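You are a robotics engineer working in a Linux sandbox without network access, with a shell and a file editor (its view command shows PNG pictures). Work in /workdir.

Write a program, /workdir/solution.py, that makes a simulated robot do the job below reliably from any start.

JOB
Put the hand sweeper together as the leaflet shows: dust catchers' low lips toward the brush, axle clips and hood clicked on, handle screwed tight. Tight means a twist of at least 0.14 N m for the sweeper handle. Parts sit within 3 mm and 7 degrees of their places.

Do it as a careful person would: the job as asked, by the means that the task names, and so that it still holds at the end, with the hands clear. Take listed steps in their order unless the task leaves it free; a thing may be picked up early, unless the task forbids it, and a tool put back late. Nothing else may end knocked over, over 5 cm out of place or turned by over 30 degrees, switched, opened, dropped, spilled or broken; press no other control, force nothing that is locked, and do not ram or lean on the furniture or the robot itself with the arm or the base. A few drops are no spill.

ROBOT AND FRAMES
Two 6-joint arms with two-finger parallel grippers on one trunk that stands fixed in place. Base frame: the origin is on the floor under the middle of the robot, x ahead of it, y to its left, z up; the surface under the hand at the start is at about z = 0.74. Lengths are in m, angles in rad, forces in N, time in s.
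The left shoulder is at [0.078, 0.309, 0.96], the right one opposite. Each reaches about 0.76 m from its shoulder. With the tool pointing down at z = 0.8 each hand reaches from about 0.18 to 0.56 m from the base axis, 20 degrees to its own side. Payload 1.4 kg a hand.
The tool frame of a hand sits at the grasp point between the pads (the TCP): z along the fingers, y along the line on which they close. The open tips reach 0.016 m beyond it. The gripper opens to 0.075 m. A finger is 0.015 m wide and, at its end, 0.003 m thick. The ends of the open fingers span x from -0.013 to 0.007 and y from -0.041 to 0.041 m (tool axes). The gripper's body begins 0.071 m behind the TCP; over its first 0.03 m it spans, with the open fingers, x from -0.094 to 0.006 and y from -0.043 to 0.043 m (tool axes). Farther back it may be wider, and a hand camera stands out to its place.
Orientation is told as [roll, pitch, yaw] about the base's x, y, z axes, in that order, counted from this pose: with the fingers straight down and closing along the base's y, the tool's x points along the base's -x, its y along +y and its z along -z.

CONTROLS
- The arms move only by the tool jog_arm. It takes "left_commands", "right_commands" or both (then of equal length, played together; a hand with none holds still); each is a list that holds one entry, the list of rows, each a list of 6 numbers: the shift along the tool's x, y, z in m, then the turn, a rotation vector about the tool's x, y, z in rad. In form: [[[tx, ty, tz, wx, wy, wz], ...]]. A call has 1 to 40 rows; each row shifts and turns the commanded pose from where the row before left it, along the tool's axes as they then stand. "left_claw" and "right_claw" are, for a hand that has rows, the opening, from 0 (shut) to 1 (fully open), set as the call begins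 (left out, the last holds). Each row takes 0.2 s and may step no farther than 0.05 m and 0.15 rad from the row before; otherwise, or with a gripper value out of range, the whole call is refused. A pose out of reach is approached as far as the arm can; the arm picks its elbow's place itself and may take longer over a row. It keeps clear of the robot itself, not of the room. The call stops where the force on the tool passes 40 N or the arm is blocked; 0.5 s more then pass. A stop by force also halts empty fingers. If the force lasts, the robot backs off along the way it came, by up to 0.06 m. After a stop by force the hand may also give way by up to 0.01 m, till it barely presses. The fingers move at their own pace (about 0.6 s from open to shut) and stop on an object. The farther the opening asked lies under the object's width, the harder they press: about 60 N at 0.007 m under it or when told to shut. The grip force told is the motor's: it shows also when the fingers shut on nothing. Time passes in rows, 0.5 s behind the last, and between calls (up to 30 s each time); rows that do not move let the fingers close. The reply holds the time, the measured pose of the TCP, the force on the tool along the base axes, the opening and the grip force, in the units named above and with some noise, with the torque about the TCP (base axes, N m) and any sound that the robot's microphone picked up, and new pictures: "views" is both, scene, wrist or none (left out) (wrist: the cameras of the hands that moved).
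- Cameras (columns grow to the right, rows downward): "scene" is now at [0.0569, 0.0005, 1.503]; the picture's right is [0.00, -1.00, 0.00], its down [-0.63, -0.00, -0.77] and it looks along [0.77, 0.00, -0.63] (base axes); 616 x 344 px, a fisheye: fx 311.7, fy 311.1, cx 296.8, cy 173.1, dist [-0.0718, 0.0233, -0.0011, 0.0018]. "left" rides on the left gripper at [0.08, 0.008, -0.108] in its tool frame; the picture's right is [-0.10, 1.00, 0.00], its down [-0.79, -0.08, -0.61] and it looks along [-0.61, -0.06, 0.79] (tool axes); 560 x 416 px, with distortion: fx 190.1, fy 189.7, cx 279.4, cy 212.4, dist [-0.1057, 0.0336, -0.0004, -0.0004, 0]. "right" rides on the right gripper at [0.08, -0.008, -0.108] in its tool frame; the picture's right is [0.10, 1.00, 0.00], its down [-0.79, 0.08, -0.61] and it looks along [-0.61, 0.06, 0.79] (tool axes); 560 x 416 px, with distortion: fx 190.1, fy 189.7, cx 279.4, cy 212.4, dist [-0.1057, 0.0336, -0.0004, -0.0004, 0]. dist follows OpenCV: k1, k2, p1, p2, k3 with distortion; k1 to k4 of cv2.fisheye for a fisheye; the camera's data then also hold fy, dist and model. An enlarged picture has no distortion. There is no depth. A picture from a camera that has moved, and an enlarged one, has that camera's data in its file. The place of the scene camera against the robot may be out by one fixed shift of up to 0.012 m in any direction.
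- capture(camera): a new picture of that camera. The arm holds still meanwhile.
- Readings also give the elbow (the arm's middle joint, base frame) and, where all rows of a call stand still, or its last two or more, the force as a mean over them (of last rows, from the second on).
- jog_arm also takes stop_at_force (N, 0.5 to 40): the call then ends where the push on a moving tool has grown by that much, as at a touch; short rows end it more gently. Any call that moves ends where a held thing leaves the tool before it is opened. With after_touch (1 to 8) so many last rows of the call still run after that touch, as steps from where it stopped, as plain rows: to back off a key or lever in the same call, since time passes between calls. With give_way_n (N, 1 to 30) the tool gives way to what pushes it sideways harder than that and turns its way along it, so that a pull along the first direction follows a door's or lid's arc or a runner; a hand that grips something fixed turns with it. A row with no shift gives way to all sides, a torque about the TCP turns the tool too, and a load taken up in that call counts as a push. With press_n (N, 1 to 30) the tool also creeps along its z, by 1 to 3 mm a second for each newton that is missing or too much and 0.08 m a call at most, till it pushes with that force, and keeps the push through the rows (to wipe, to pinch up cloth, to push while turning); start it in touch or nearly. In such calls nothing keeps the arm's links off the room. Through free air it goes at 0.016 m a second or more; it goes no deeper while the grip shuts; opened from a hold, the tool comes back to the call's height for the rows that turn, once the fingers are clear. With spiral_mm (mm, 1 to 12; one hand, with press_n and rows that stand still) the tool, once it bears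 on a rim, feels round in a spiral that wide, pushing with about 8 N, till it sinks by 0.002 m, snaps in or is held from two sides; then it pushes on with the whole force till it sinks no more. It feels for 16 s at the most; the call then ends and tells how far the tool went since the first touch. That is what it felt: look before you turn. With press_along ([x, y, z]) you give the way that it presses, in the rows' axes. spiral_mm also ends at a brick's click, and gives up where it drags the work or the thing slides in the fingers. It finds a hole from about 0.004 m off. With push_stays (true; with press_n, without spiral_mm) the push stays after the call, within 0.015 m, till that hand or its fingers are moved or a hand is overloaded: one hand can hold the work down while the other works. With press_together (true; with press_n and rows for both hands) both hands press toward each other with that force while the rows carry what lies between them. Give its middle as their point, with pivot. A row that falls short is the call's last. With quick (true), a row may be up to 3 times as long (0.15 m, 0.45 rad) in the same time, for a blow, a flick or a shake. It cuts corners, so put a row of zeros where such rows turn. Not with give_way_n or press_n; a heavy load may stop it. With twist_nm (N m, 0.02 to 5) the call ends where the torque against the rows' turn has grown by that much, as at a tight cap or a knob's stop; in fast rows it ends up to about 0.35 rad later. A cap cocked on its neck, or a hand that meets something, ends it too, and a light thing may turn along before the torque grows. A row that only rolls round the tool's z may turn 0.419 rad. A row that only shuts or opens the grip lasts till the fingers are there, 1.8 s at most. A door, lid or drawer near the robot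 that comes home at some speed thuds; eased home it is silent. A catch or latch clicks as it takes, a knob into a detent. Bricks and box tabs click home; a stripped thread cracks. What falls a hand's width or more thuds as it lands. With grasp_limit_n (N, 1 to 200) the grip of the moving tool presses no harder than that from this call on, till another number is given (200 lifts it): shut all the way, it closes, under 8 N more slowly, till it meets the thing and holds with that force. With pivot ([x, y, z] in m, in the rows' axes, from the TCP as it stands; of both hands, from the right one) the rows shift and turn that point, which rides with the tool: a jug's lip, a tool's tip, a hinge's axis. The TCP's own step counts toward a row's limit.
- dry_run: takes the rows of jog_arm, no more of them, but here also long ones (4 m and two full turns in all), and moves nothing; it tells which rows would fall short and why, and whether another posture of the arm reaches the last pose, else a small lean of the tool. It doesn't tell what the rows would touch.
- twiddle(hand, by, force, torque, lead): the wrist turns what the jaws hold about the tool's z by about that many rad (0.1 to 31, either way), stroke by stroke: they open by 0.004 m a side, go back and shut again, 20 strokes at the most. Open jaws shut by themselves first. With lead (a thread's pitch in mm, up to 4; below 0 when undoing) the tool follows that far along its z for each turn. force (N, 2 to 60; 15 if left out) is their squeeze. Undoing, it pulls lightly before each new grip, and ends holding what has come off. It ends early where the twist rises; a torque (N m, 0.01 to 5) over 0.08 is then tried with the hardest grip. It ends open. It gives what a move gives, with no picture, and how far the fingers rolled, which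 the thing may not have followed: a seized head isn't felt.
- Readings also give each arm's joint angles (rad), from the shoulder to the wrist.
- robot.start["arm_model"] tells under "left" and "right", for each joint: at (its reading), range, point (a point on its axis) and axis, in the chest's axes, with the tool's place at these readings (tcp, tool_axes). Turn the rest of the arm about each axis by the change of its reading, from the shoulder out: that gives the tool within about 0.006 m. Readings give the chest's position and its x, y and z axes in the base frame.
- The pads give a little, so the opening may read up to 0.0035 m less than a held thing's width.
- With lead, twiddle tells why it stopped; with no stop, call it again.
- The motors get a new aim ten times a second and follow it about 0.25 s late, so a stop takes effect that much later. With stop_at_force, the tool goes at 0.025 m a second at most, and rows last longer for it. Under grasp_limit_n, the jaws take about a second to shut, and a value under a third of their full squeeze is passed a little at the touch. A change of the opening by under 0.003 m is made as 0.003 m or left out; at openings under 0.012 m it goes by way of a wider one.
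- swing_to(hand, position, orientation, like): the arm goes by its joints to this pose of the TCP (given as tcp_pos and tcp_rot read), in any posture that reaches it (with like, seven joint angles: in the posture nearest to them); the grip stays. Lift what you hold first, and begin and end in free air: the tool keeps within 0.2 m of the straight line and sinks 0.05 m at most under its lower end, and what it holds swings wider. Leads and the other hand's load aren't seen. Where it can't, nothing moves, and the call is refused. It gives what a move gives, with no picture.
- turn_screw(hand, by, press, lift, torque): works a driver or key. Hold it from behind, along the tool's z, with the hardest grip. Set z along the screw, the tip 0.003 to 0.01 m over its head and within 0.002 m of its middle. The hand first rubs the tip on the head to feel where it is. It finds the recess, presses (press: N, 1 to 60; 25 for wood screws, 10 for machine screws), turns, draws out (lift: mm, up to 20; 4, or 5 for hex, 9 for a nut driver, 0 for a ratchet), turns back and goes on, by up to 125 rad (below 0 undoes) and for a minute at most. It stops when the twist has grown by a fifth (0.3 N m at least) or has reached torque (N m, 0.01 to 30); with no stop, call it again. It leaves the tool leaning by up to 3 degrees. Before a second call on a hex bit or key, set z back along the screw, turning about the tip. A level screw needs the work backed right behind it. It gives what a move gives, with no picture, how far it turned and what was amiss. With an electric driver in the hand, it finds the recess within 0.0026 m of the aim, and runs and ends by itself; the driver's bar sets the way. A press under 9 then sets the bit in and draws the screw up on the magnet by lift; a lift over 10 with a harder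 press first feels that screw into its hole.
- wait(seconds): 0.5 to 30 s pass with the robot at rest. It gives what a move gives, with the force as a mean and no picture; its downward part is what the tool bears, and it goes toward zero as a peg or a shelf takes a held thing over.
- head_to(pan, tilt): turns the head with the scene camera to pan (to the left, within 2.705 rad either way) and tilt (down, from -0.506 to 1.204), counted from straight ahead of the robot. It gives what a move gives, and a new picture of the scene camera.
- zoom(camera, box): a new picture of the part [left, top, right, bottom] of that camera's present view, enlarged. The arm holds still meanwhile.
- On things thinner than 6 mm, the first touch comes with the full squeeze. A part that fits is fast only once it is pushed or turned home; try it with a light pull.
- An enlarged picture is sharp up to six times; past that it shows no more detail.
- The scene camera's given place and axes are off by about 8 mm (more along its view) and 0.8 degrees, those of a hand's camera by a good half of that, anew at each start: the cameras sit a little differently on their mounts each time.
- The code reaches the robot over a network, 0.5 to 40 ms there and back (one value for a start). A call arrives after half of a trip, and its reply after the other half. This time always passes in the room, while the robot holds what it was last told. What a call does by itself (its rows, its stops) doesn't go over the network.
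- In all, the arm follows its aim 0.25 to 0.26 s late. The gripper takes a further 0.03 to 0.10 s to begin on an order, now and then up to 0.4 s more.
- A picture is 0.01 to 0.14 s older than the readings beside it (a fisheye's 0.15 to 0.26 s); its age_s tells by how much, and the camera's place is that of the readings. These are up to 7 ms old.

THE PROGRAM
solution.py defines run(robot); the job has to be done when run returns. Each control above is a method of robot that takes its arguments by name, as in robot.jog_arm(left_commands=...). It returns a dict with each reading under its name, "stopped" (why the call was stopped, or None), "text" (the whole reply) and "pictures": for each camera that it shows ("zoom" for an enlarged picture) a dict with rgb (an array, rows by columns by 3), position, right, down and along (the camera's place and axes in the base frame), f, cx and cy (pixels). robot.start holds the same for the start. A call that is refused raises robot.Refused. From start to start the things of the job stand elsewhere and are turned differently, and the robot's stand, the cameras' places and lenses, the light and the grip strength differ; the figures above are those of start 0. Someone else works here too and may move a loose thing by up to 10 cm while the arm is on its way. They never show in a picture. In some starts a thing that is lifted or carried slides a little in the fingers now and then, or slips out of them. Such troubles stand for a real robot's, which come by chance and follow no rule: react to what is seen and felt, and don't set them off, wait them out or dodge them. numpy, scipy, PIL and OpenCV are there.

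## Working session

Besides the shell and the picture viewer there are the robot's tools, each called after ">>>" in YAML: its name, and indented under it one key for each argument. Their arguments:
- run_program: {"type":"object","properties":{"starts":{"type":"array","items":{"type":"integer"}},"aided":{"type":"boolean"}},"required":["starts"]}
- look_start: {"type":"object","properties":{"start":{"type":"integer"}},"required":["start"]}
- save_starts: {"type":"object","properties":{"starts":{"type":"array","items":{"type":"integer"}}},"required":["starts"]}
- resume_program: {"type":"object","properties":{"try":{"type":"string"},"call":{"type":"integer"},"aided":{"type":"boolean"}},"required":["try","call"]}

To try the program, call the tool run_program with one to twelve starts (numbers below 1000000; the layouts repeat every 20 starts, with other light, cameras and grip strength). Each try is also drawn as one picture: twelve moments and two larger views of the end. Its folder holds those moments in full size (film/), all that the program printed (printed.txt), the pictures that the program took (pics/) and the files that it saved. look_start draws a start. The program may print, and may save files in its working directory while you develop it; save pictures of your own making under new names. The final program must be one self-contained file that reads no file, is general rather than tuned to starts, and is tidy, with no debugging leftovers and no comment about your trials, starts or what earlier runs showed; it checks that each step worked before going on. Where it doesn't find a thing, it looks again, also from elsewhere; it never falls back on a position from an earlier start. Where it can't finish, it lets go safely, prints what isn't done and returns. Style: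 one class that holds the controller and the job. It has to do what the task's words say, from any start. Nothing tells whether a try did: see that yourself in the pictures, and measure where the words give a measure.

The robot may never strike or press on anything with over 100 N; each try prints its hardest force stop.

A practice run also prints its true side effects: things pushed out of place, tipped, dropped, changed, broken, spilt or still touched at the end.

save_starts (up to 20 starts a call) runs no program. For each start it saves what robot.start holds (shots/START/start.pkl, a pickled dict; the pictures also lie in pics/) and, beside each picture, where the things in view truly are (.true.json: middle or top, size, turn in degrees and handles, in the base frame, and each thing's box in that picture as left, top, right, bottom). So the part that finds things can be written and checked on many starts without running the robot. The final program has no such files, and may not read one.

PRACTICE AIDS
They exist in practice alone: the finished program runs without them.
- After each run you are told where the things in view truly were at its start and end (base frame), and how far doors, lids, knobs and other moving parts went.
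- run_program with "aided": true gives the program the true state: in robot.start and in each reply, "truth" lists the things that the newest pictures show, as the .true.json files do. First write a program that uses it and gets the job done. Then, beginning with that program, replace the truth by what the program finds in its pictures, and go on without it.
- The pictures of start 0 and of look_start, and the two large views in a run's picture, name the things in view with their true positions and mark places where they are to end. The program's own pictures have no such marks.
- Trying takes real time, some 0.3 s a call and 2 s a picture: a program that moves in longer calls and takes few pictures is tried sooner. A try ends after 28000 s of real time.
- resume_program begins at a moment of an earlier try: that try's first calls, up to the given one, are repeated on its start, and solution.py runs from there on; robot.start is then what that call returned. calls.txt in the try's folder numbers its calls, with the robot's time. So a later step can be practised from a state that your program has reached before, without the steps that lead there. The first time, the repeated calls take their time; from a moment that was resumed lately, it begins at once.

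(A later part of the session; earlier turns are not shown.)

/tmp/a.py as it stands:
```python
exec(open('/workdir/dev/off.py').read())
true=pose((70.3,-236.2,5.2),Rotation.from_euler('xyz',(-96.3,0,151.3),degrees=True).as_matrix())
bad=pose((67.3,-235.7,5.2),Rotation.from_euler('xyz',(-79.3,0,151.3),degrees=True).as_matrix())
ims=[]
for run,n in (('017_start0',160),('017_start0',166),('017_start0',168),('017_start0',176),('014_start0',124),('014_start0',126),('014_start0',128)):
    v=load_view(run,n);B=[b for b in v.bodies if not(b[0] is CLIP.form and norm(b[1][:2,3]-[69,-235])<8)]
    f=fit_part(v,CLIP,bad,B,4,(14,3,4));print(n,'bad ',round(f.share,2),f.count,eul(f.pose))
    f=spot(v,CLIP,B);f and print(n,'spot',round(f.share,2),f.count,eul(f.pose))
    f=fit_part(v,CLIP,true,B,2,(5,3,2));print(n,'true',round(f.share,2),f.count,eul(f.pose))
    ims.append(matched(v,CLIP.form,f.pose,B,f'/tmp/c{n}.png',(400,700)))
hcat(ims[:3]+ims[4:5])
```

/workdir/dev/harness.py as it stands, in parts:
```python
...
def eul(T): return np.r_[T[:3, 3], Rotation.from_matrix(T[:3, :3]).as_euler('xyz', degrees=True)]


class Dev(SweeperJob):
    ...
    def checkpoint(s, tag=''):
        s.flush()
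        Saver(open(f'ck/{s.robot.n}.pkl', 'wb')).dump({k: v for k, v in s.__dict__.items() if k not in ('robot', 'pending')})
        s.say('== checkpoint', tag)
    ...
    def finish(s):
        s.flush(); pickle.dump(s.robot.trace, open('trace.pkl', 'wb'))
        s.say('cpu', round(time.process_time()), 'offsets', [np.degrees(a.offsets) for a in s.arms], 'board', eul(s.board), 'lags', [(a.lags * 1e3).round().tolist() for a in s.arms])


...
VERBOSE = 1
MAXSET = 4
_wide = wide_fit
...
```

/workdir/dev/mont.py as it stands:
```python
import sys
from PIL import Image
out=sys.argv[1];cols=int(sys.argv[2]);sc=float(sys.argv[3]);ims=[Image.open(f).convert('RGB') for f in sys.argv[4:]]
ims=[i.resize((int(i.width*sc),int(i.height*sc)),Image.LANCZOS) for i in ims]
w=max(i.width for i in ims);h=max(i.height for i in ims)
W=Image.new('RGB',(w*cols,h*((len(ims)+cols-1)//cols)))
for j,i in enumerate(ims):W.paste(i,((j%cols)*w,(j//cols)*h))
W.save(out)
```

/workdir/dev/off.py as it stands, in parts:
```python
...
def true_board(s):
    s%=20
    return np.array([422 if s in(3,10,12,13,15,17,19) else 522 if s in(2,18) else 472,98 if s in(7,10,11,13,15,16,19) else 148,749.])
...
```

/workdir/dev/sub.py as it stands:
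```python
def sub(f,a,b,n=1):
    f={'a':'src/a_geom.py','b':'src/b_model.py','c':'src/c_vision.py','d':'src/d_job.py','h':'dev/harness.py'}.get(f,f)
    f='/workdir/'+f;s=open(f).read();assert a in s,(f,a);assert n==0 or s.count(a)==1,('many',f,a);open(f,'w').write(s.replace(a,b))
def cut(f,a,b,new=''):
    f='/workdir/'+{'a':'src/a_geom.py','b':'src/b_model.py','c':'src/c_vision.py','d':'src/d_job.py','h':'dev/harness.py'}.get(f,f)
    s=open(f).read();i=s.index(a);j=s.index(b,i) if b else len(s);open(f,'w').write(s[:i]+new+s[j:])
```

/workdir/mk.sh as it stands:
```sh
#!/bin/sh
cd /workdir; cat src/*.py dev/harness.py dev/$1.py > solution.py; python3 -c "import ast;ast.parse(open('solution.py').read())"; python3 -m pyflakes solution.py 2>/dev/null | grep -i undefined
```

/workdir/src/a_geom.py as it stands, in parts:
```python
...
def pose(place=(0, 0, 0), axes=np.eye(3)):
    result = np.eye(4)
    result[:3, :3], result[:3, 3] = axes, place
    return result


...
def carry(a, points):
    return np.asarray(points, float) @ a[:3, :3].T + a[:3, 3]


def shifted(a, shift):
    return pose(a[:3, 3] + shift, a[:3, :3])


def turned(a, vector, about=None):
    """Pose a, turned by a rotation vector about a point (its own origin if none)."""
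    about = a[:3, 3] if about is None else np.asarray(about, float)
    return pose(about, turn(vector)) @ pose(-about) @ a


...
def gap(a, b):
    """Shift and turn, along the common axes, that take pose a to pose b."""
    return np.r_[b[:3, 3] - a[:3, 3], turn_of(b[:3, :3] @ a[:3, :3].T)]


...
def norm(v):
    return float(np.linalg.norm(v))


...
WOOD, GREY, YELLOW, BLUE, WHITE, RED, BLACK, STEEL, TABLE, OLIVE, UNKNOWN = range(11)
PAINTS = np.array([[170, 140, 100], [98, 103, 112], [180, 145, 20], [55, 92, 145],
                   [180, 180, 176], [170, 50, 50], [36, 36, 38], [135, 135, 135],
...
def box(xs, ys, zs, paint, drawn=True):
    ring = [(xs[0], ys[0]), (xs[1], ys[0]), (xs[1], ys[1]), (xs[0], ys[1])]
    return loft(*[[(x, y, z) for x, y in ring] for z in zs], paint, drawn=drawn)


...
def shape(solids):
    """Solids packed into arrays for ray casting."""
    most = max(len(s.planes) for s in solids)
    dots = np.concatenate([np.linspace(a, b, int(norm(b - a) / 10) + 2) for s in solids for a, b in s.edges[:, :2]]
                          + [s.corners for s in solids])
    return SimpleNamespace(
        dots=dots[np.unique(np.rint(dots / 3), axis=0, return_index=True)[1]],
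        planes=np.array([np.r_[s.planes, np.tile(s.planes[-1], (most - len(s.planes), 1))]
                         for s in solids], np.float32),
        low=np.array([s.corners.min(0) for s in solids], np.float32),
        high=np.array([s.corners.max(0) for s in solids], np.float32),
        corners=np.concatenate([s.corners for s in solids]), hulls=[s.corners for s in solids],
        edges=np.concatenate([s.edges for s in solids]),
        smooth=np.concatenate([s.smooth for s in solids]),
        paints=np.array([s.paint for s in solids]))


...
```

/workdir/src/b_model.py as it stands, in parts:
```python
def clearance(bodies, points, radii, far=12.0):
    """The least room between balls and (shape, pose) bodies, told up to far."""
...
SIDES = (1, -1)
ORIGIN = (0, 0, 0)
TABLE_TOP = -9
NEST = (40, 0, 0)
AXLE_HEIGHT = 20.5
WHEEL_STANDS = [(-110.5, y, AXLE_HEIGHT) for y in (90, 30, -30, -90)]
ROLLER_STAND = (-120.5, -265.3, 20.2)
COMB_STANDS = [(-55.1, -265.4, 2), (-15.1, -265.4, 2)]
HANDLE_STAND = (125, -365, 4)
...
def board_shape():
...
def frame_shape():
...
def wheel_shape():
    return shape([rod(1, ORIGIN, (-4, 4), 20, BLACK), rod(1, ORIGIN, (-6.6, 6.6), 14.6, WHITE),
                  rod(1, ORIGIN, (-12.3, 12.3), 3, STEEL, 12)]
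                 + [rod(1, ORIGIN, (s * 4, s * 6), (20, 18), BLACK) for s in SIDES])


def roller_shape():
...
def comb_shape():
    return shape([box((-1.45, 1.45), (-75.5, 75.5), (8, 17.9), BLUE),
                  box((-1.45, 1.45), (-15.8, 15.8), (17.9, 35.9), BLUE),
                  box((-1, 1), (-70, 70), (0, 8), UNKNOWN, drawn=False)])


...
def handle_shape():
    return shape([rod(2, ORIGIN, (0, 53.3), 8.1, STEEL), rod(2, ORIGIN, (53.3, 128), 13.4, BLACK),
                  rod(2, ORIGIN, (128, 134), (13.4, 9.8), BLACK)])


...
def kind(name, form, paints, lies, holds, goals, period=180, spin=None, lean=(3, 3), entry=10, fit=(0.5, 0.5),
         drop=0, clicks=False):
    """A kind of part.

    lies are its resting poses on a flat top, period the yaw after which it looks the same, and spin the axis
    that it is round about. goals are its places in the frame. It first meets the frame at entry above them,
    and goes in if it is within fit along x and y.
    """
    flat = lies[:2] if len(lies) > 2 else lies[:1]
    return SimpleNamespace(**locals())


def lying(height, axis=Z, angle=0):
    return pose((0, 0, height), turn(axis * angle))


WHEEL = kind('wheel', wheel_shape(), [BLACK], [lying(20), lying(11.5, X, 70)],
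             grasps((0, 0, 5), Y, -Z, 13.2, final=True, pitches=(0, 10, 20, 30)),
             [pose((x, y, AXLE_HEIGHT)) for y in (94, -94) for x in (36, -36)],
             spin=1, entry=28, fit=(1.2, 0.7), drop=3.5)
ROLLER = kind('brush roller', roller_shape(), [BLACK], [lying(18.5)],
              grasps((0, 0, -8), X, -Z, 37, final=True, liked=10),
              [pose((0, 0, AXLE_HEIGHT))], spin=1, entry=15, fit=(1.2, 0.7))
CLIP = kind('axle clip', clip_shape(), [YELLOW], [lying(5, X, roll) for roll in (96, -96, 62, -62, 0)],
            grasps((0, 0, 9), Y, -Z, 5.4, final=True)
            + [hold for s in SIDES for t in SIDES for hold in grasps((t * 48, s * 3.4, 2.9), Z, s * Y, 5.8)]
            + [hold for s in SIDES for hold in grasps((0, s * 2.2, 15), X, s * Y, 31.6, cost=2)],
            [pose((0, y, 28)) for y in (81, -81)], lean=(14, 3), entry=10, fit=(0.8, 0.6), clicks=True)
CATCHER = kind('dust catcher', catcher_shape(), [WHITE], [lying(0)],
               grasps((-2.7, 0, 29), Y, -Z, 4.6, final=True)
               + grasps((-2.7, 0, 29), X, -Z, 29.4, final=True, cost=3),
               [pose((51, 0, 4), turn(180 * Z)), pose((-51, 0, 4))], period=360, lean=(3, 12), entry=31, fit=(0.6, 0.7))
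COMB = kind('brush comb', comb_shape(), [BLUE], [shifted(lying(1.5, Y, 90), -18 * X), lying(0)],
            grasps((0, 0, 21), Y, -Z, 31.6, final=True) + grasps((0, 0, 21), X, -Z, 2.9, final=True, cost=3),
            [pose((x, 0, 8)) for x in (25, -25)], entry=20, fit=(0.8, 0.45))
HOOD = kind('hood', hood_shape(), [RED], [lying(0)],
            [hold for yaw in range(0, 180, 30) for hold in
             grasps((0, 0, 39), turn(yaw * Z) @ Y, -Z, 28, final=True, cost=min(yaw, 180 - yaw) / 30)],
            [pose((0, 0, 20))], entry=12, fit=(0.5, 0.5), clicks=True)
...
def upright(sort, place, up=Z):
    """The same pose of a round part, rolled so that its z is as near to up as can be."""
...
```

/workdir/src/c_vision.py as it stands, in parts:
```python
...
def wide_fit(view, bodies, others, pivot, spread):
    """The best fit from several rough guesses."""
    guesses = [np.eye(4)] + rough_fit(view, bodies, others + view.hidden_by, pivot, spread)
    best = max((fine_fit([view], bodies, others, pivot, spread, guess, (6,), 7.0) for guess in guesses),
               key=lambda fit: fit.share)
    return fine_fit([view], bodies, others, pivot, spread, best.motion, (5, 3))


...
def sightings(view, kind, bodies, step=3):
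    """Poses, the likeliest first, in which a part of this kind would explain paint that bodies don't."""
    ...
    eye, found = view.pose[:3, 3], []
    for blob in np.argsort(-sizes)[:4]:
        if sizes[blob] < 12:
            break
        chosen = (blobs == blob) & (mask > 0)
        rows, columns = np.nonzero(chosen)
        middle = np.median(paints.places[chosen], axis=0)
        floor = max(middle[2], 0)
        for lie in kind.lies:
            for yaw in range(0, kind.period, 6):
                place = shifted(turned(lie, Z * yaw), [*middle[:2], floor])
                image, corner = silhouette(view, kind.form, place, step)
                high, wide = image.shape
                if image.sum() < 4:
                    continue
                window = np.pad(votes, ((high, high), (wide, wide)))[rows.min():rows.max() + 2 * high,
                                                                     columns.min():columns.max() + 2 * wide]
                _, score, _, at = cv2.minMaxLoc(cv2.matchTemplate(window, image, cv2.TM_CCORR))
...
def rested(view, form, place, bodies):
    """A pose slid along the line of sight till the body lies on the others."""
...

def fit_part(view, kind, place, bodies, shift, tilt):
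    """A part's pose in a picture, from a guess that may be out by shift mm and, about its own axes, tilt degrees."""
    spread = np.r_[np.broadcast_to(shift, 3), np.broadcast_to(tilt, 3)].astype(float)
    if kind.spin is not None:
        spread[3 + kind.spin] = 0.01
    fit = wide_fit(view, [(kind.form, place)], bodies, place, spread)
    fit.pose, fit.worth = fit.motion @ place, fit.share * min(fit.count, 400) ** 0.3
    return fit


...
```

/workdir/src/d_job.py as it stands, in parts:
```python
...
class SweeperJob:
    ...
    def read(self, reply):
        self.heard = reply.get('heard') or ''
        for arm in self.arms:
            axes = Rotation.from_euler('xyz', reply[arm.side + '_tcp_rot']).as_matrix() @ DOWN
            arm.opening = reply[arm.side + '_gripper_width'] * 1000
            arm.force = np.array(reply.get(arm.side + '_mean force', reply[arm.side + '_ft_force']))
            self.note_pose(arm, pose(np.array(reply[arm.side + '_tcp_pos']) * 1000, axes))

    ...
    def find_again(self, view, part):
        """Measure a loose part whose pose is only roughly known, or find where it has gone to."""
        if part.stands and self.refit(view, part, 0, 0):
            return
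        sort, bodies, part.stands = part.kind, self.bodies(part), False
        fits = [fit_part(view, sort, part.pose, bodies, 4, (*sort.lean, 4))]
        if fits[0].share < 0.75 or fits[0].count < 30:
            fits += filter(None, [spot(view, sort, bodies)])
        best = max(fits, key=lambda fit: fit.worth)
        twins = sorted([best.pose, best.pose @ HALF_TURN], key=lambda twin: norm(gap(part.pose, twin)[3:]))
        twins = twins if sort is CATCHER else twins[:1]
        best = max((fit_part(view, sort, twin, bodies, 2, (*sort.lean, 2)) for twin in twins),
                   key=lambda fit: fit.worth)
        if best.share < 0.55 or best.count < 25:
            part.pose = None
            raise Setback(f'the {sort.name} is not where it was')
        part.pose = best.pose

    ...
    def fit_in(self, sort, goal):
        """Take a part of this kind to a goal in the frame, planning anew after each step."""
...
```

```bash
cd /workdir; python3 - <<'E'
exec(open('dev/sub.py').read())
sub('a',"[180, 145, 20]","[210, 175, 45]")
cut('c',"def fit_part(",None,'''def weighed(fit, place, bonus=0.0):
    fit.pose, fit.worth = fit.motion @ place, (fit.share + bonus) * min(fit.count, 400) ** 0.2
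    return fit


def fit_part(view, kind, place, bodies, shift, tilt):
    """A part's pose in a picture, from a guess that may be out by shift mm and, about its own axes, tilt degrees."""
    spread = np.r_[np.broadcast_to(shift, 3), np.broadcast_to(tilt, 3)].astype(float)
    if kind.spin is not None:
        spread[3 + kind.spin] = 0.01
    return weighed(wide_fit(view, [(kind.form, place)], bodies, place, spread), place)


def laid_flat(view, kind, place):
    """The pose, on the same line of sight, in which a part would lie flat on the board or the table."""
    place = upright(kind, place)
    lie = max(kind.lies, key=lambda lie: lie[2, :3] @ place[2, :3])
    (a, b), (c, d) = place[:2, :3] @ lie[:2, :3].T
    middle, eye = carry(place, kind.form.middle), view.pose[:3, 3]
    lie = turned(lie, Z * math.degrees(math.atan2(c - b, a + d)))
    height = carry(lie, kind.form.middle)[2] + TABLE_TOP * (np.abs(middle[:2]) > BOARD_HALF).any()
    return shifted(lie, eye + (middle - eye) * (height - eye[2]) / (middle[2] - eye[2]) - carry(lie, kind.form.middle))


def fit_loose(view, kind, place, bodies, spread):
    """The best fit of a loose part: lying flat, which is likelier, or leaning on something."""
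    fits, tried = [fit_part(view, kind, place, bodies, spread, (*kind.lean, spread))], []
    for flat in (laid_flat(view, kind, guess) for guess in (fits[0].pose, place)):
        if all(norm(gap(flat, other)) > 2 for other in tried):
            tried.append(flat)
            fit = wide_fit(view, [(kind.form, flat)], bodies, pose(flat[:3, 3]), [spread, spread, .4, .7, .7, spread])
            dots = carry(fit.motion @ flat, kind.form.dots)
            fits.append(weighed(fit, flat, 0.07 if clearance(bodies, dots, np.zeros(len(dots)), 1) > -2 else -0.1))
    return max(fits, key=lambda fit: fit.worth)


def spot(view, kind, bodies):
    """The best fit of a part of this kind that is in the picture and not among bodies, or None."""
    tried, fits = [], []
    for place in sightings(view, kind, bodies)[:60]:
        if len(tried) < 6 and all(norm(gap(place, b)[:3]) > 12 or norm(gap(place, b)[3:]) > 14 for b in tried):
            tried.append(place)
            fits.append(fit_loose(view, kind, rested(view, kind.form, place, bodies), bodies, 3.5))
    for fit in sorted(fits, key=lambda fit: -fit.worth)[:2]:
        fits.append(fit_loose(view, kind, fit.pose, bodies, 3))
    return max(fits, key=lambda fit: fit.worth, default=None)
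''')
sub('c',"        for lie in kind.lies:\n","        for lie in kind.lies + kind.leaning:\n")
sub('a',"        corners=np.concatenate([s.corners for s in solids]), hulls=[s.corners for s in solids],","        middle=(dots.min(0) + dots.max(0)) / 2, hulls=[s.corners for s in solids],")
sub('b',"TABLE_TOP = -9\n","BOARD_HALF = np.array([160, 410])\nTABLE_TOP = -9\n")
sub('b',"""         drop=0, clicks=False):""","""         drop=0, clicks=False, leaning=()):""")
sub('b',"""    flat = lies[:2] if len(lies) > 2 else lies[:1]
""","""    flat, leaning = lies[:2] if len(lies) > 2 else lies[:1], list(leaning)
""")
sub('b',"[lying(5, X, roll) for roll in (96, -96, 62, -62, 0)],","[lying(5.2, X, 96.5), lying(5.2, X, -96.5), lying(7.3)],")
sub('b',"fit=(0.8, 0.6), clicks=True)","fit=(0.8, 0.6), clicks=True,\n            leaning=[lying(5, X, roll) for roll in (62, -62)])")
cut('d',"        fits = [fit_part(view, sort, part.pose, bodies, 4, (*sort.lean, 4))]","        if fits[0].share < 0.75","        fits = [fit_loose(view, sort, part.pose, bodies, 4)]\n")
sub('d',"""        best = max((fit_part(view, sort, twin, bodies, 2, (*sort.lean, 2)) for twin in twins),
                   key=lambda fit: fit.worth)""","""        best = max((fit_loose(view, sort, twin, bodies, 2) for twin in twins), key=lambda fit: fit.worth)""")
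E
grep -n "form.corners\|\.corners" src/*.py | grep -v "s\.corners"; cat > dev/tiletest.py <<'E'
exec(open('/workdir/dev/off.py').read())
T=pickle.load(open('dev/tiles.pkl','rb'))
base=[(board_shape(),pose()),(frame_shape(),pose(NEST))]+[(wheel_shape(),pose(p)) for p in WHEEL_STANDS]+[(roller_shape(),pose(ROLLER_STAND)),(handle_shape(),pose(HANDLE_STAND))]+[(comb_shape(),pose(p)) for p in COMB_STANDS]
for s,vs in T.items():
    tr=pickle.load(open(f'runs/008_start{s}/x1.pkl','rb'))[0][2];tr=tr['things'] if isinstance(tr,dict) else tr
    b=true_board(s);B=list(base);t0=time.time()
    for v in vs:v.hidden_by=[]
    for k in(HOOD,CATCHER,CATCHER,CLIP,CLIP):
        f=max([f for f in [spot(v,k,B) for v in vs] if f],key=lambda f:f.worth,default=None)
        if f is None: print('  none',k.name);continue
        B.append((k.form,f.pose));c=carry(f.pose,k.form.middle)
        t=min((t for t in tr if k.name.split()[-1] in t['name']),key=lambda t:norm(np.array(t['centre'])*1000-b-c))
        yaw=(eul(f.pose)[5]-90-t['yaw']+k.period/2)%k.period-k.period/2
        if k is CLIP:yaw=(eul(f.pose)[5]-90-t['yaw']+90)%180-90
        print(s,k.name[-7:],round(f.share,2),f.count,'err',c-np.array(t['centre'])*1000+b,'yaw err',round(yaw),'tilt',round(np.degrees(np.arccos(f.pose[2,2]))),'true',t['tilt'])
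    print('   time',round(time.time()-t0))
E
python3 dev/tiletest.py; python3 /tmp/a.py | grep -v true
```

```text
2 hood 1.0 220 err [-0.07  0.34  0.3 ] yaw err 0 tilt 0 true 0
2 catcher 0.86 159 err [-0.16  0.46 -0.03] yaw err 0 tilt 0 true 0
2 catcher 0.81 156 err [-0.03  0.35 -0.04] yaw err 0 tilt 0 true 0
2 le clip 0.9 76 err [ 0.33  0.06 -0.03] yaw err 0 tilt 97 true 96
2 le clip 0.85 70 err [-1.18 -0.81  1.4 ] yaw err 0 tilt 57 true 58
   time 16
3 hood 1.0 231 err [-0.08  0.21  0.29] yaw err 0 tilt 0 true 0
3 catcher 0.97 113 err [ 0.31  0.79 -0.89] yaw err 0 tilt 1 true 0
3 catcher 0.97 150 err [ 0.23  0.58 -0.55] yaw err 0 tilt 0 true 0
3 le clip 0.96 96 err [-0.04 -0.49 -0.03] yaw err 0 tilt 97 true 96
3 le clip 0.97 68 err [ 0.42 -0.49 -0.02] yaw err 1 tilt 97 true 96
   time 14
8 hood 1.0 225 err [-0.07  0.33  0.4 ] yaw err 0 tilt 0 true 0
8 catcher 0.85 176 err [-0.05  0.24 -0.01] yaw err 0 tilt 0 true 0
8 catcher 0.86 148 err [-0.19  0.28  0.01] yaw err 0 tilt 0 true 0
8 le clip 0.99 94 err [-0.01 -0.91 -0.01] yaw err 0 tilt 96 true 96
8 le clip 0.93 64 err [-0.68  0.16  2.3 ] yaw err 1 tilt 54 true 58
   time 16
12 hood 1.0 240 err [0.07 0.3  0.33] yaw err 0 tilt 0 true 0
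12 catcher 0.8 120 err [ 0.09  0.5  -0.07] yaw err 0 tilt 0 true 0
12 catcher 0.98 157 err [ 0.64  1.14 -1.35] yaw err 0 tilt 0 true 0
12 le clip 0.92 121 err [ 0.69 -0.4  -0.85] yaw err 0 tilt 0 true 0
12 le clip 0.81 90 err [-0.23 -0.16  0.91] yaw err 0 tilt 98 true 124
   time 16
15 hood 1.0 241 err [-0.05  0.24  0.29] yaw err 0 tilt 0 true 0
15 catcher 0.82 200 err [-0.03  0.29 -0.04] yaw err 0 tilt 0 true 0
15 catcher 0.84 141 err [ 0.7   0.41 -0.35] yaw err 1 tilt 21 true 21
15 le clip 0.98 85 err [ 0.92 -0.28  0.01] yaw err 0 tilt 96 true 96
15 le clip 0.98 107 err [-0.01 -0.48 -0.87] yaw err 1 tilt 76 true 74
   time 15
16 hood 0.91 212 err [0.18 0.79 0.33] yaw err 0 tilt 0 true 0
16 catcher 0.81 200 err [-0.14  0.34 -0.03] yaw err 0 tilt 0 true 0
16 catcher 0.96 153 err [ 0.32  0.67 -0.62] yaw err 0 tilt 0 true 0
16 le clip 1.0 95 err [ 0.49 -0.71 -0.02] yaw err 0 tilt 96 true 96
16 le clip 0.97 100 err [ 0.42  0.16 -0.03] yaw err 0 tilt 96 true 96
   time 14
17 hood 1.0 236 err [-0.07  0.23  0.33] yaw err 0 tilt 0 true 0
17 catcher 0.8 148 err [ 0.29  0.95 -0.81] yaw err -1 tilt 12 true 13
17 catcher 0.82 187 err [-0.01  0.3  -0.04] yaw err 0 tilt 0 true 0
17 le clip 0.95 107 err [ 0.41  0.02 -0.02] yaw err 0 tilt 96 true 96
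17 le clip 0.91 119 err [ 0.87 -0.36 -0.9 ] yaw err 0 tilt 0 true 0
   time 15
18 hood 1.0 215 err [-0.22  0.14  0.38] yaw err 0 tilt 0 true 0
18 catcher 0.96 115 err [ 0.39  0.78 -0.79] yaw err 0 tilt 1 true 0
18 catcher 0.85 117 err [-0.06  0.42 -0.03] yaw err 0 tilt 0 true 0
18 le clip 0.97 94 err [ 0.92 -0.48 -0.9 ] yaw err 0 tilt 0 true 0
18 le clip 0.78 91 err [-3.12 -0.36  3.51] yaw err 3 tilt 102 true 108
   time 15
160 bad  0.84 135 [  71.2  -235.9     4.53  -94.71    0.46  151.25]
160 spot 0.79 154 [  70.98 -235.68    5.2   -96.23    0.1   151.23]
166 bad  0.87 127 [  70.51 -235.34    5.68  -95.37   -0.05  151.27]
166 spot 0.85 130 [  70.94 -235.6     5.26  -96.28    0.1   151.3 ]
168 bad  0.65 185 [  70.96 -235.65    5.04  -95.11    0.25  151.2 ]
176 bad  0.66 187 [  70.64 -235.37    5.42  -95.37    0.43  151.26]
124 bad  0.74 233 [  71.07 -235.24    5.39  -95.23    0.03  151.74]
124 spot 0.88 181 [  71.28 -234.95    5.2   -96.51    0.04  151.69]
126 bad  0.98 145 [  70.53 -234.98    5.87  -95.95   -0.29  151.74]
126 spot 0.98 143 [  71.26 -235.29    5.23  -96.44    0.    151.71]
128 bad  0.97 133 [  70.47 -235.03    5.75  -95.59   -0.32  151.82]
128 spot 0.98 132 [  71.33 -235.34    5.22  -96.4     0.04  151.79]
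```

```bash
cd /workdir; cat > dev/go.sh <<'E'
#!/bin/sh
# go.sh run ck : continue the job from a checkpoint
cd /workdir; cat > dev/t2.py <<F
def run(robot):
    j=Dev(robot,'/workdir/runs/$1/ck/$2.pkl')
    try:
        for k in (WHEEL,ROLLER,CLIP,CATCHER,COMB,HOOD):
            for g in k.goals:
                if not any(p.goal is g for p in j.parts):j.fit_in(k,g);j.checkpoint(k.name)
    finally:j.finish()
F
./mk.sh t2
E
chmod +x dev/go.sh; dev/go.sh 017_start0 157; cat > dev/lg.sh <<'E'
#!/bin/sh
grep -v " look \| frame \[40\| frame \[39" /workdir/runs/$1*/log.txt | sed 's/array//g; s/np.float64//g; s/  */ /g' | cut -c1-${2:-190}
E
chmod +x dev/lg.sh
```

```text
(no output)
```

>>> resume_program:
  try: "017_start0"
  call: 157

```text
start 0: the program crashed; ended at 454 s after 151 calls; force stops 0; side effects: sweeper comb0 is still touched; picture: runs/018_start0/film.png
truly, at the start (base frame, m): brush roller middle [0.352, -0.117, 0.769], turned 0.0 degrees; sweeper wheel middle [0.362, 0.238, 0.769], turned 0.0 degrees; sweeper wheel middle [0.362, 0.178, 0.769], turned 0.0 degrees; sweeper wheel middle [0.362, 0.118, 0.769], turned 0.0 degrees; sweeper wheel middle [0.362, 0.058, 0.769], turned 0.0 degrees; brush comb middle [0.417, -0.117, 0.769], turned -90.0 degrees; brush comb middle [0.457, -0.117, 0.769], turned -90.0 degrees; dust catcher middle [0.331, 0.354, 0.772], turned 84.0 degrees; dust catcher middle [0.422, 0.423, 0.772], turned -90.0 degrees; axle clip middle [0.538, -0.096, 0.753], turned -118.0 degrees; axle clip middle [0.604, -0.042, 0.753], turned 2.0 degrees; sweeper hood middle [0.544, 0.423, 0.777], turned -90.0 degrees; sweeper handle middle [0.597, -0.217, 0.82], turned -90.0 degrees; sweeper work board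 middle [0.472, 0.148, 0.756], turned -90.0 degrees; sweeper frame middle [0.512, 0.148, 0.766], turned -90.0 degrees
truly, at the end (base frame, m): brush roller middle [0.512, 0.148, 0.77], turned 0.0 degrees; sweeper wheel middle [0.548, 0.242, 0.77], turned 0.0 degrees; sweeper wheel middle [0.476, 0.242, 0.77], turned 0.0 degrees; sweeper wheel middle [0.548, 0.054, 0.77], turned 0.0 degrees; sweeper wheel middle [0.476, 0.054, 0.77], turned 0.0 degrees; brush comb middle [0.536, 0.148, 0.812], turned -91.0 degrees; brush comb middle [0.457, -0.117, 0.769], turned -90.0 degrees; dust catcher middle [0.563, 0.147, 0.776], turned 90.0 degrees; dust catcher middle [0.462, 0.149, 0.776], turned -90.0 degrees; axle clip middle [0.512, 0.067, 0.788], turned -90.0 degrees; axle clip middle [0.512, 0.229, 0.788], turned -90.0 degrees; sweeper hood middle [0.544, 0.423, 0.777], turned -90.0 degrees; sweeper handle middle [0.597, -0.217, 0.82], turned -90.0 degrees; sweeper frame middle [0.512, 0.148, 0.766], turned -90.0 degrees; sweeper work board middle [0.472, 0.148, 0.756], turned -90.0 degrees; staff t-shirt middle [0.769, 0.254, 0.786], its own corners (two of the hem, then the upper outer ends) [[0.671, 0.296, 0.742], [0.702, 0.278, 0.741], [0.671, 0.215, 0.771], [0.673, 0.228, 0.744]], the middle of its top edge [0.827, 0.233, 0.819], 12% lying open
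Traceback (most recent call last):
  File "solution.py", line 1383, in fit_in
    self.put(arm, route.place, goal)
    ~~~~~~~~^^^^^^^^^^^^^^^^^^^^^^^^
  File "solution.py", line 1359, in put
    raise Setback(f'the {sort.name} catches on the frame')
<run_path>.Setback: the brush comb catches on the frame

During handling of the above exception, another exception occurred:

Traceback (most recent call last):
  File "solution.py", line 1554, in run
    if not any(p.goal is g for p in j.parts):j.fit_in(k,g);j.checkpoint(k.name)
                                             ~~~~~~~~^^^^^
  File "solution.py", line 1386, in fit_in
    self.recover(setback)
    ~~~~~~~~~~~~^^^^^^^^^
  File "solution.py", line 1520, in recover
    if s.setbacks > MAXSET: raise RuntimeError('too many setbacks')
                            ^^^^^^^^^^^^^^^^^^^^^^^^^^^^^^^^^^^^^^^
RuntimeError: too many setbacks
```

```bash
cd /workdir; dev/lg.sh 018
```

```text
#157 t0 plan axle clip (16.5, 'right', 'pass', ([ -53. , -153.82, 117.58, -24.37, -28.71, -72.04])) cpu 0.1
#157 t0 PICK right axle clip [ 67.47 -235.34 4.67 -78.27 -0.22 151.66] tool [-15.12 -38.78 -18.69]
#160 t221 find axle clip [(0.88, 131), (0.81, 154), (0.89, 141), (0.8, 154)] [ 71.02 -235.72 5.19 -96.18 0.02 151.15]
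#160 t221 SETBACK the axle clip lies otherwise than it seemed
#160 t221 plan axle clip (9.6, 'right', 'pass', ([ -52.41, -153.34, 117.46, -30.61, -23.55, -62.92])) cpu 0.1
#160 t221 PICK right axle clip [ 71.02 -235.72 5.19 -96.18 0.02 151.15] tool [ 7.13 -29.83 -32.4 ]
#162 t223 find axle clip [(0.99, 135), (0.97, 135), (0.99, 135), (0.98, 135)] [ 70.98 -235.54 5.31 -96.29 0.07 151.32]
#164 t225 refit axle clip [(0.96, 159)] [ 70.53 -235.43 5.75 -95.84 -0.08 151.25] by [-0.44 0.11 0.43 -0.32 0.35 -0.07]
#165 t227 GRIP miss [-1.73 -0.99 -0.33 0.05 0.13 0.12]
#168 t230 load [(0.91, 181)] in frame [ 26.69 -235.59 28.64 -95.08 -0.57 151.2 ] by [ 0.22 -0.17 0.19 -0.34 0.35 0.15] op 5.1
#168 t230 plan axle clip (8.7, 'right', 'pass', ([ -52.37, -153.27, 117.3 , -30.39, -23.53, -63.03])) cpu 0.0
#171 t242 load [(0.89, 125)] in frame [ -91.36 -155.7 115.35 -30.91 -22.59 -62.05] by [ 0.93 -0.44 0.22 0.34 0.48 0.67] op 5.1
 handover fit 0.98 114 [-0.9 1.22 -0.6 0.23 0.01 0.93]
 handover fit 0.77 139 [ 0.17 -0.38 0.13 0.13 -0.2 0.13]
 handover fit 0.97 152 [-0.1 -0.02 0.11 -0.08 0.03 -0.01]
#178 t253 GRIP miss [ 0.67 -0.12 0.35 -0.03 -0.04 -0.04]
#179 t254 LET GO at [ -90.9 -155.01 113.4 -30.96 -22.15 -61.01] F [ 0.62 0.18 -0.59]
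#183 t264 load [(0.8, 123)] in frame [ -91.88 -156.08 113.17 -30.24 -22.41 -60.79] by [-0.15 -0.85 -0.33 0.09 -0.68 0.7 ] op 5.1
#183 t264 plan axle clip (0.0, 'left', 'put', ([ 40.08, -80.99, 27.94, 0.02, -0.01, 0.04])) cpu 0.0
#185 t270 load [(0.8, 136)] in frame [ -2.07 -83.29 56.36 -0.16 0.19 -0.42] by [-0.43 -0.11 0.42 -0.16 0.25 -0.13] op 5.1
#192 t275 load [(0.81, 136)] in frame [ -0.1 -79.82 44.99 -0.03 0.21 0.06] by [-0.02 0. 0.03 -0.01 0.02 -0.04] op 5.1
#195 t277 load [(0.81, 135)] in frame [ -1.71 -82.22 44.4 -0.34 0.38 -0.27] by [-0.01 -0.03 0.02 -0.06 -0.01 0.02] op 5.1
#197 t278 load [(0.84, 136)] in frame [ -2.62 -80.21 44.42 0.21 0.58 -0.17] by [-0.02 0.01 0.03 -0.01 0.02 -0.04] op 5.1
#200 t283 PRESS from [ 1.13 -81.98 28.03 -0.08 -0.11 -0.05]
 #201 jog_arm {'heard': 'snap'}
#202 t285 pressed [[2.0, -3.0, 12.0], [-1.0, 0.0, -1.0]] [ 0.8 -81.56 27.72 -0.09 -0.22 0.02]
#202 t285 LET GO at [ 0.8 -81.56 27.72 -0.09 -0.22 0.02] F [-1. 0.3 -0.8]
#205 t288 refit axle clip [(0.96, 159)] [ 40. -81. 28.37 -0.53 0.1 0.09] by [-0.1 -0.05 0.44 -0.55 0.12 0.03]
#205 t288 == checkpoint axle clip
#205 t288 plan dust catcher (0.1, 'left', 'put', ([ 91.02, 0.12, 3.98, -0.02, 0.03, -179.94])) cpu 0.0
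#205 t288 plan dust catcher (9.2, 'left', 'put', ([ 91.02, 0.12, 3.98, -0.02, 0.03, -179.94])) cpu 0.0
#205 t288 PICK left dust catcher [-138.99 208.97 -4.95 -0.8 -0.11 174.42] tool [ 0.86 -19.89 -5.88]
#207 t292 find dust catcher [(0.73, 483), (0.75, 483), (0.75, 483), (0.74, 483), (0.75, 483), (0.76, 483), (0.33, 449), (0.33, 497), (0.35, 469), (0.07, 458), (0.09, 446), (0.09, 448), (0.59
#209 t300 refit dust catcher [(0.69, 503)] [-141.44 206.36 0.18 0.12 -0.65 174.09] by [-0.15 -0.03 0.1 -0.1 0.33 -0.11]
#210 t303 GRIP miss [ 0.12 1.09 -0.11 -0.13 -0.16 -0.13]
#213 t306 load [(0.64, 481)] in frame [-182.13 206.59 31.22 -0.06 -0.79 174.29] by [ 0.13 -0.08 0.65 0.23 -0.13 0.38] op 3.9
#213 t306 plan dust catcher (0.0, 'left', 'put', ([ 91.02, 0.12, 3.98, -0.02, 0.03, -179.94])) cpu 0.0
#215 t311 load [(0.71, 429)] in frame [ 48.86 -0.52 53.85 -0.01 -0.24 179.61] by [-0.09 -0.06 0.03 -0.07 -0.03 -0.03] op 3.9
#218 t314 load [(0.71, 428)] in frame [ 50.08 0.12 42.67 -0.32 -0.2 -179.94] by [ 0.01 -0.01 0.01 0.01 -0.02 0.01] op 3.9
#223 t321 JIGGLE 1.5 [ 52.24 2.81 28.08 -0.97 0.18 -179.62] -> [ 52.1 2.97 29.11 -0.94 0.58 -179.61] F [ 0.5 -1.6 4.4]
#224 t324 JIGGLE 2.5 [ 52.1 2.97 29.11 -0.94 0.58 -179.61] -> [ 52.45 3.04 28.77 -0.91 0.8 -179.66] F [-4.9 -0.1 3.8]
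#225 t329 JIGGLE 4 [ 52.45 3.04 28.77 -0.91 0.8 -179.66] -> [ 52.5 2.12 28.86 -0.69 0.78 -179.82] F [-6. 1.5 2.6]
#226 t331 SETBACK the dust catcher catches on the frame
#226 t331 plan dust catcher (0.0, 'left', 'put', ([ 91.05, 0.12, 3.99, -0.03, 0.02, -179.91])) cpu 0.0
#228 t332 load [(0.71, 428)] in frame [ 52.03 1.08 52.08 -0.23 0.03 -179.88] by [-0.06 0.06 0.01 0.08 0.06 0.04] op 3.9
#231 t334 load [(0.72, 428)] in frame [ 48.98 0.56 40.55 0.09 -0.42 -180. ] by [-0.01 -0.04 0.01 -0.07 0.04 -0.04] op 3.9
#237 t343 LET GO at [ 51.14 0.29 3.73 0.04 -0.27 -179.82] F [2.4 0.1 3.3]
#240 t346 refit dust catcher [(0.74, 419)] [ 91.04 -0.01 3.83 0.17 -0.3 179.8 ] by [-0.07 -0.12 -0.15 -0.19 0.32 -0.27]
#240 t346 == checkpoint dust catcher
#240 t346 plan dust catcher (0.1, 'left', 'put', ([-10.89, -0.01, 3.94, 0.02, -0.02, 0.07])) cpu 0.1
#240 t346 PICK left dust catcher [-49.69 275.68 -0.38 0.12 -0.25 0.05] tool [ 0.12 -10.25 0.03]
#242 t350 find dust catcher [(0.81, 459), (0.81, 459), (0.81, 459), (0.81, 459), (0.54, 406), (0.45, 474), (0.45, 473)] [-50.1 275.19 0.17 0.16 -0.17 0.06]
#244 t352 refit dust catcher [(0.82, 495)] [-49.99 275.11 0.24 0.24 -0.18 0.02] by [ 0.11 -0.08 0.06 0.08 -0. -0.04]
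#245 t355 GRIP miss [-0.61 0.61 0.06 0.15 0.1 -0.12]
#248 t358 load [(0.78, 501)] in frame [-91.81 275.11 29.82 0.21 -0.02 0.34] by [ 0.35 -0.12 0.83 0.15 -0.06 0.28] op 3.9
#248 t358 plan dust catcher (0.0, 'left', 'put', ([-10.89, -0.01, 3.94, 0.02, -0.02, 0.07])) cpu 0.0
#250 t363 load [(0.82, 419)] in frame [-50.33 0.88 55.88 0.41 -0.29 -0.07] by [-0.01 0.02 -0.06 0. -0.03 0.07] op 3.9
#254 t366 load [(0.84, 434)] in frame [-51.91 0.6 41.08 0.44 0.18 -0.02] by [-0.07 -0.03 0.09 -0.03 0.01 -0.02] op 3.9
#261 t375 LET GO at [-49.77 0.26 4.13 0.44 -0.14 0.13] F [-1.4 0.9 1.9]
#264 t378 refit dust catcher [(0.85, 419)] [-9.85 0.47 4.02 0.16 0.02 0.19] by [1.07 0.5 0.08 0.14 0.05 0.12]
#264 t378 == checkpoint dust catcher
#264 t378 plan brush comb (2.6, 'left', 'put', ([65.08, 0.05, 7.98, 0.02, -0.03, 0.07])) cpu 0.1
#264 t378 plan brush comb (3.7, 'left', 'put', ([65.08, 0.05, 7.98, 0.02, -0.03, 0.07])) cpu 0.1
#264 t378 PICK left brush comb [ -55.1 -265.4 2. 0. 0. 0. ] tool [ 0. -30. 0.]
#266 t382 refit brush comb [(1.0, 237)] [ -55.3 -265.42 2.08 -0.01 0.06 0.01] by [-0.2 -0.02 0.08 -0.01 0.06 0.01]
#266 t382 find brush comb [(1.0, 237)] [ -55.3 -265.42 2.08 -0.01 0.06 0.01]
#268 t384 refit brush comb [(0.99, 203)] [ -55.29 -265.39 2.16 -0.02 0.09 0.02] by [ 0. 0.03 0.08 -0.01 0.03 0.01]
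#269 t386 GRIP miss [-0.44 -2.06 -1.16 0.06 -0.13 0.12]
#272 t389 load [(0.89, 198)] in frame [ -95.91 -265.5 27.67 -0.04 -0.14 -0.13] by [ 0.3 -0.32 0.14 -0.37 -0.33 0.02] op 30.8
#272 t389 plan brush comb (0.4, 'left', 'put', ([65.08, 0.05, 7.98, 0.02, -0.03, 0.07])) cpu 0.1
#274 t394 load [(0.81, 200)] in frame [26.99 -0.68 51.66 -0.06 -0.75 0.25] by [-0.06 0.02 0.12 0.16 0.01 0.06] op 30.8
#276 t396 load [(0.84, 206)] in frame [25.11 0. 37.68 0.1 0.1 0.05] by [-0.3 -0. 0.03 -0.06 0.18 0.11] op 30.8
#280 t403 JIGGLE 1.5 [25.47 0.12 15.54 0.14 0.06 0.09] -> [25.98 0.15 16.23 0.14 -0.06 0.18] F [-0.7 -0.4 2.5]
#281 t406 JIGGLE 2.5 [25.98 0.15 16.23 0.14 -0.06 0.18] -> [26.08 0.89 15.92 0.21 -0.35 0.29] F [-4.3 0.4 2.1]
#282 t411 JIGGLE 4 [26.08 0.89 15.92 0.21 -0.35 0.29] -> [25.84 0.3 15.91 0.12 -0.23 0.11] F [-4.6 1.7 2.1]
#283 t413 SETBACK the brush comb catches on the frame
#283 t413 plan brush comb (0.4, 'left', 'put', ([65.12, 0.08, 7.94, 0.02, -0.03, 0.06])) cpu 0.0
#285 t414 load [(0.84, 201)] in frame [26.78 -0.51 51.93 0.13 -0.89 -0.14] by [ 0.32 0.05 0.01 0.16 -0.36 -0.09] op 30.8
#287 t416 load [(0.87, 205)] in frame [24.8 0.33 37.2 0.03 0.21 -0.04] by [-0.18 -0.03 -0.01 -0.09 0.06 0.09] op 30.8
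#292 t423 JIGGLE 1.5 [26.21 0.43 15.48 0.09 0.02 0.1 ] -> [25.94 0.89 16.17 0.19 0.01 0.1 ] F [-5.7 1.9 0.3]
#293 t426 JIGGLE 2.5 [25.94 0.89 16.17 0.19 0.01 0.1 ] -> [26.47 1.01 15.98 0.19 -0.05 0.34] F [-2.2 0.7 2. ]
#294 t431 JIGGLE 4 [26.47 1.01 15.98 0.19 -0.05 0.34] -> [26.52 0.69 15.97 0.18 -0.04 0.07] F [-4.8 1.8 2.5]
#295 t433 SETBACK the brush comb catches on the frame
#295 t433 plan brush comb (0.4, 'left', 'put', ([65.15, 0.15, 7.89, 0.02, -0.03, 0.04])) cpu 0.1
#297 t434 load [(0.8, 206)] in frame [27.43 -0.27 50.98 0.23 -0.64 -0.13] by [ 0.2 0.03 0.09 0.23 -0.19 -0.03] op 30.8
#299 t436 load [(0.88, 206)] in frame [24.79 0.61 36.36 -0.08 0.11 -0.07] by [-0.2 -0.03 -0.09 -0.16 0.15 0.08] op 30.8
#305 t444 JIGGLE 1.5 [26.14 -0.28 15.71 -0.21 0.15 0.04] -> [26.26 0.31 16.19 -0.13 -0.09 0.09] F [-4.2 1.3 0.3]
#306 t447 JIGGLE 2.5 [26.26 0.31 16.19 -0.13 -0.09 0.09] -> [26.36 0.82 15.61 0.02 -0.04 0.15] F [-3. 0.6 2.2]
#307 t452 JIGGLE 4 [26.36 0.82 15.61 0.02 -0.04 0.15] -> [26.21 0.8 15.5 0.02 -0.04 0.08] F [-4.9 1.5 2.6]
#308 t454 SETBACK the brush comb catches on the frame
#308 t454 cpu 33 offsets [([ 0.97, -0.16, 1.11, 2.46, 0.84, 4.62]), ([ 0.14, 0.97, -0.12, 1.66, 1.6 , 1.28])] board [459. 152.69 746.56 0.04 0.35 0.95] lags [[[-8.0, -13.0, -16.0, -4.0, -9.0
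```

```bash
cd /workdir/runs/018_start0/ov; python3 /workdir/dev/mont.py /tmp/m.jpg 2 1 0272.jpg 0276.jpg 0264.jpg 0240.jpg; ls /workdir/pics | head -50
```

```text
a.png
b.png
c.png
e2
leaf.png
m0.png
m1.png
o
```

View /tmp/m.jpg

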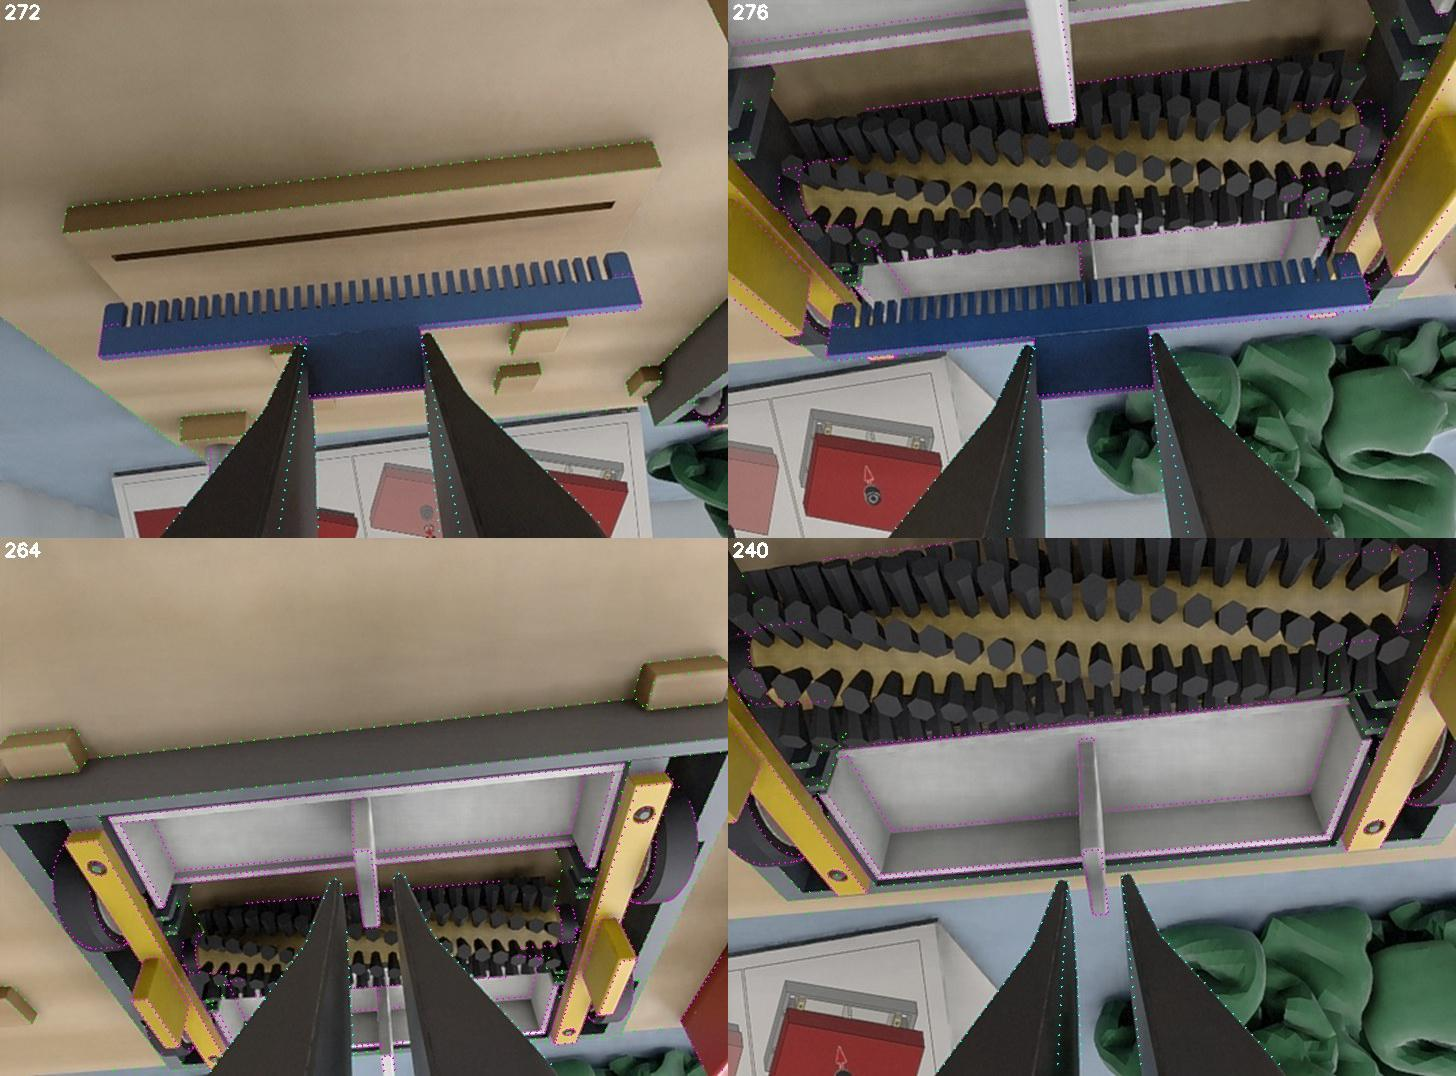

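```bash
cd /workdir; python3 - <<'E'
exec(open('dev/sub.py').read())
sub('b',"""                  box((-1, 1), (-70, 70), (0, 8), UNKNOWN, drawn=False)])""","""                  box((-1, 1), (-70, 70), (0, 8), UNKNOWN, drawn=False)]
                 + [box((-1.45, 1.45), (s * 70, s * 75.4), (0, 8), BLUE) for s in SIDES])""")
sub('b',"[pose((x, 0, 8)) for x in (25, -25)], entry=20,","[pose((x, 0, 16)) for x in (25, -25)], entry=18,")
sub('h',"MAXSET = 4","MAXSET = 1")
E
dev/go.sh 018_start0 264
```

```text
(no output)
```

>>> resume_program:
  try: "018_start0"
  call: 264

```text
start 0: the program ran to its end; ended at 464 s after 69 calls; force stops 0; side effects: none; picture: runs/019_start0/film.png
truly, at the start (base frame, m): brush roller middle [0.352, -0.117, 0.769], turned 0.0 degrees; sweeper wheel middle [0.362, 0.238, 0.769], turned 0.0 degrees; sweeper wheel middle [0.362, 0.178, 0.769], turned 0.0 degrees; sweeper wheel middle [0.362, 0.118, 0.769], turned 0.0 degrees; sweeper wheel middle [0.362, 0.058, 0.769], turned 0.0 degrees; brush comb middle [0.417, -0.117, 0.769], turned -90.0 degrees; brush comb middle [0.457, -0.117, 0.769], turned -90.0 degrees; dust catcher middle [0.331, 0.354, 0.772], turned 84.0 degrees; dust catcher middle [0.422, 0.423, 0.772], turned -90.0 degrees; axle clip middle [0.538, -0.096, 0.753], turned -118.0 degrees; axle clip middle [0.604, -0.042, 0.753], turned 2.0 degrees; sweeper hood middle [0.544, 0.423, 0.777], turned -90.0 degrees; sweeper handle middle [0.597, -0.217, 0.82], turned -90.0 degrees; sweeper work board middle [0.472, 0.148, 0.756], turned -90.0 degrees; sweeper frame middle [0.512, 0.148, 0.766], turned -90.0 degrees
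truly, at the end (base frame, m): brush roller middle [0.512, 0.148, 0.77], turned 0.0 degrees; sweeper wheel middle [0.548, 0.242, 0.77], turned 0.0 degrees; sweeper wheel middle [0.476, 0.242, 0.77], turned 0.0 degrees; sweeper wheel middle [0.548, 0.054, 0.77], turned 0.0 degrees; sweeper wheel middle [0.476, 0.054, 0.77], turned 0.0 degrees; brush comb middle [0.487, 0.148, 0.783], turned -90.0 degrees; dust catcher middle [0.462, 0.148, 0.776], turned -90.0 degrees; axle clip middle [0.512, 0.067, 0.788], turned -90.0 degrees; axle clip middle [0.512, 0.229, 0.788], turned -90.0 degrees; sweeper hood middle [0.512, 0.148, 0.799], turned -90.0 degrees; sweeper handle middle [0.597, -0.217, 0.82], turned -90.0 degrees; sweeper frame middle [0.512, 0.148, 0.766], turned -90.0 degrees; sweeper work board middle [0.472, 0.148, 0.756], turned -90.0 degrees; staff t-shirt middle [0.769, 0.254, 0.786], its own corners (two of the hem, then the upper outer ends) [[0.671, 0.296, 0.742], [0.702, 0.278, 0.741], [0.671, 0.215, 0.771], [0.673, 0.228, 0.744]], the middle of its top edge [0.827, 0.233, 0.819], 12% lying open; hand sweeper leaflet middle [0.777, -0.131, 0.873], turned -82.0 degrees
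```

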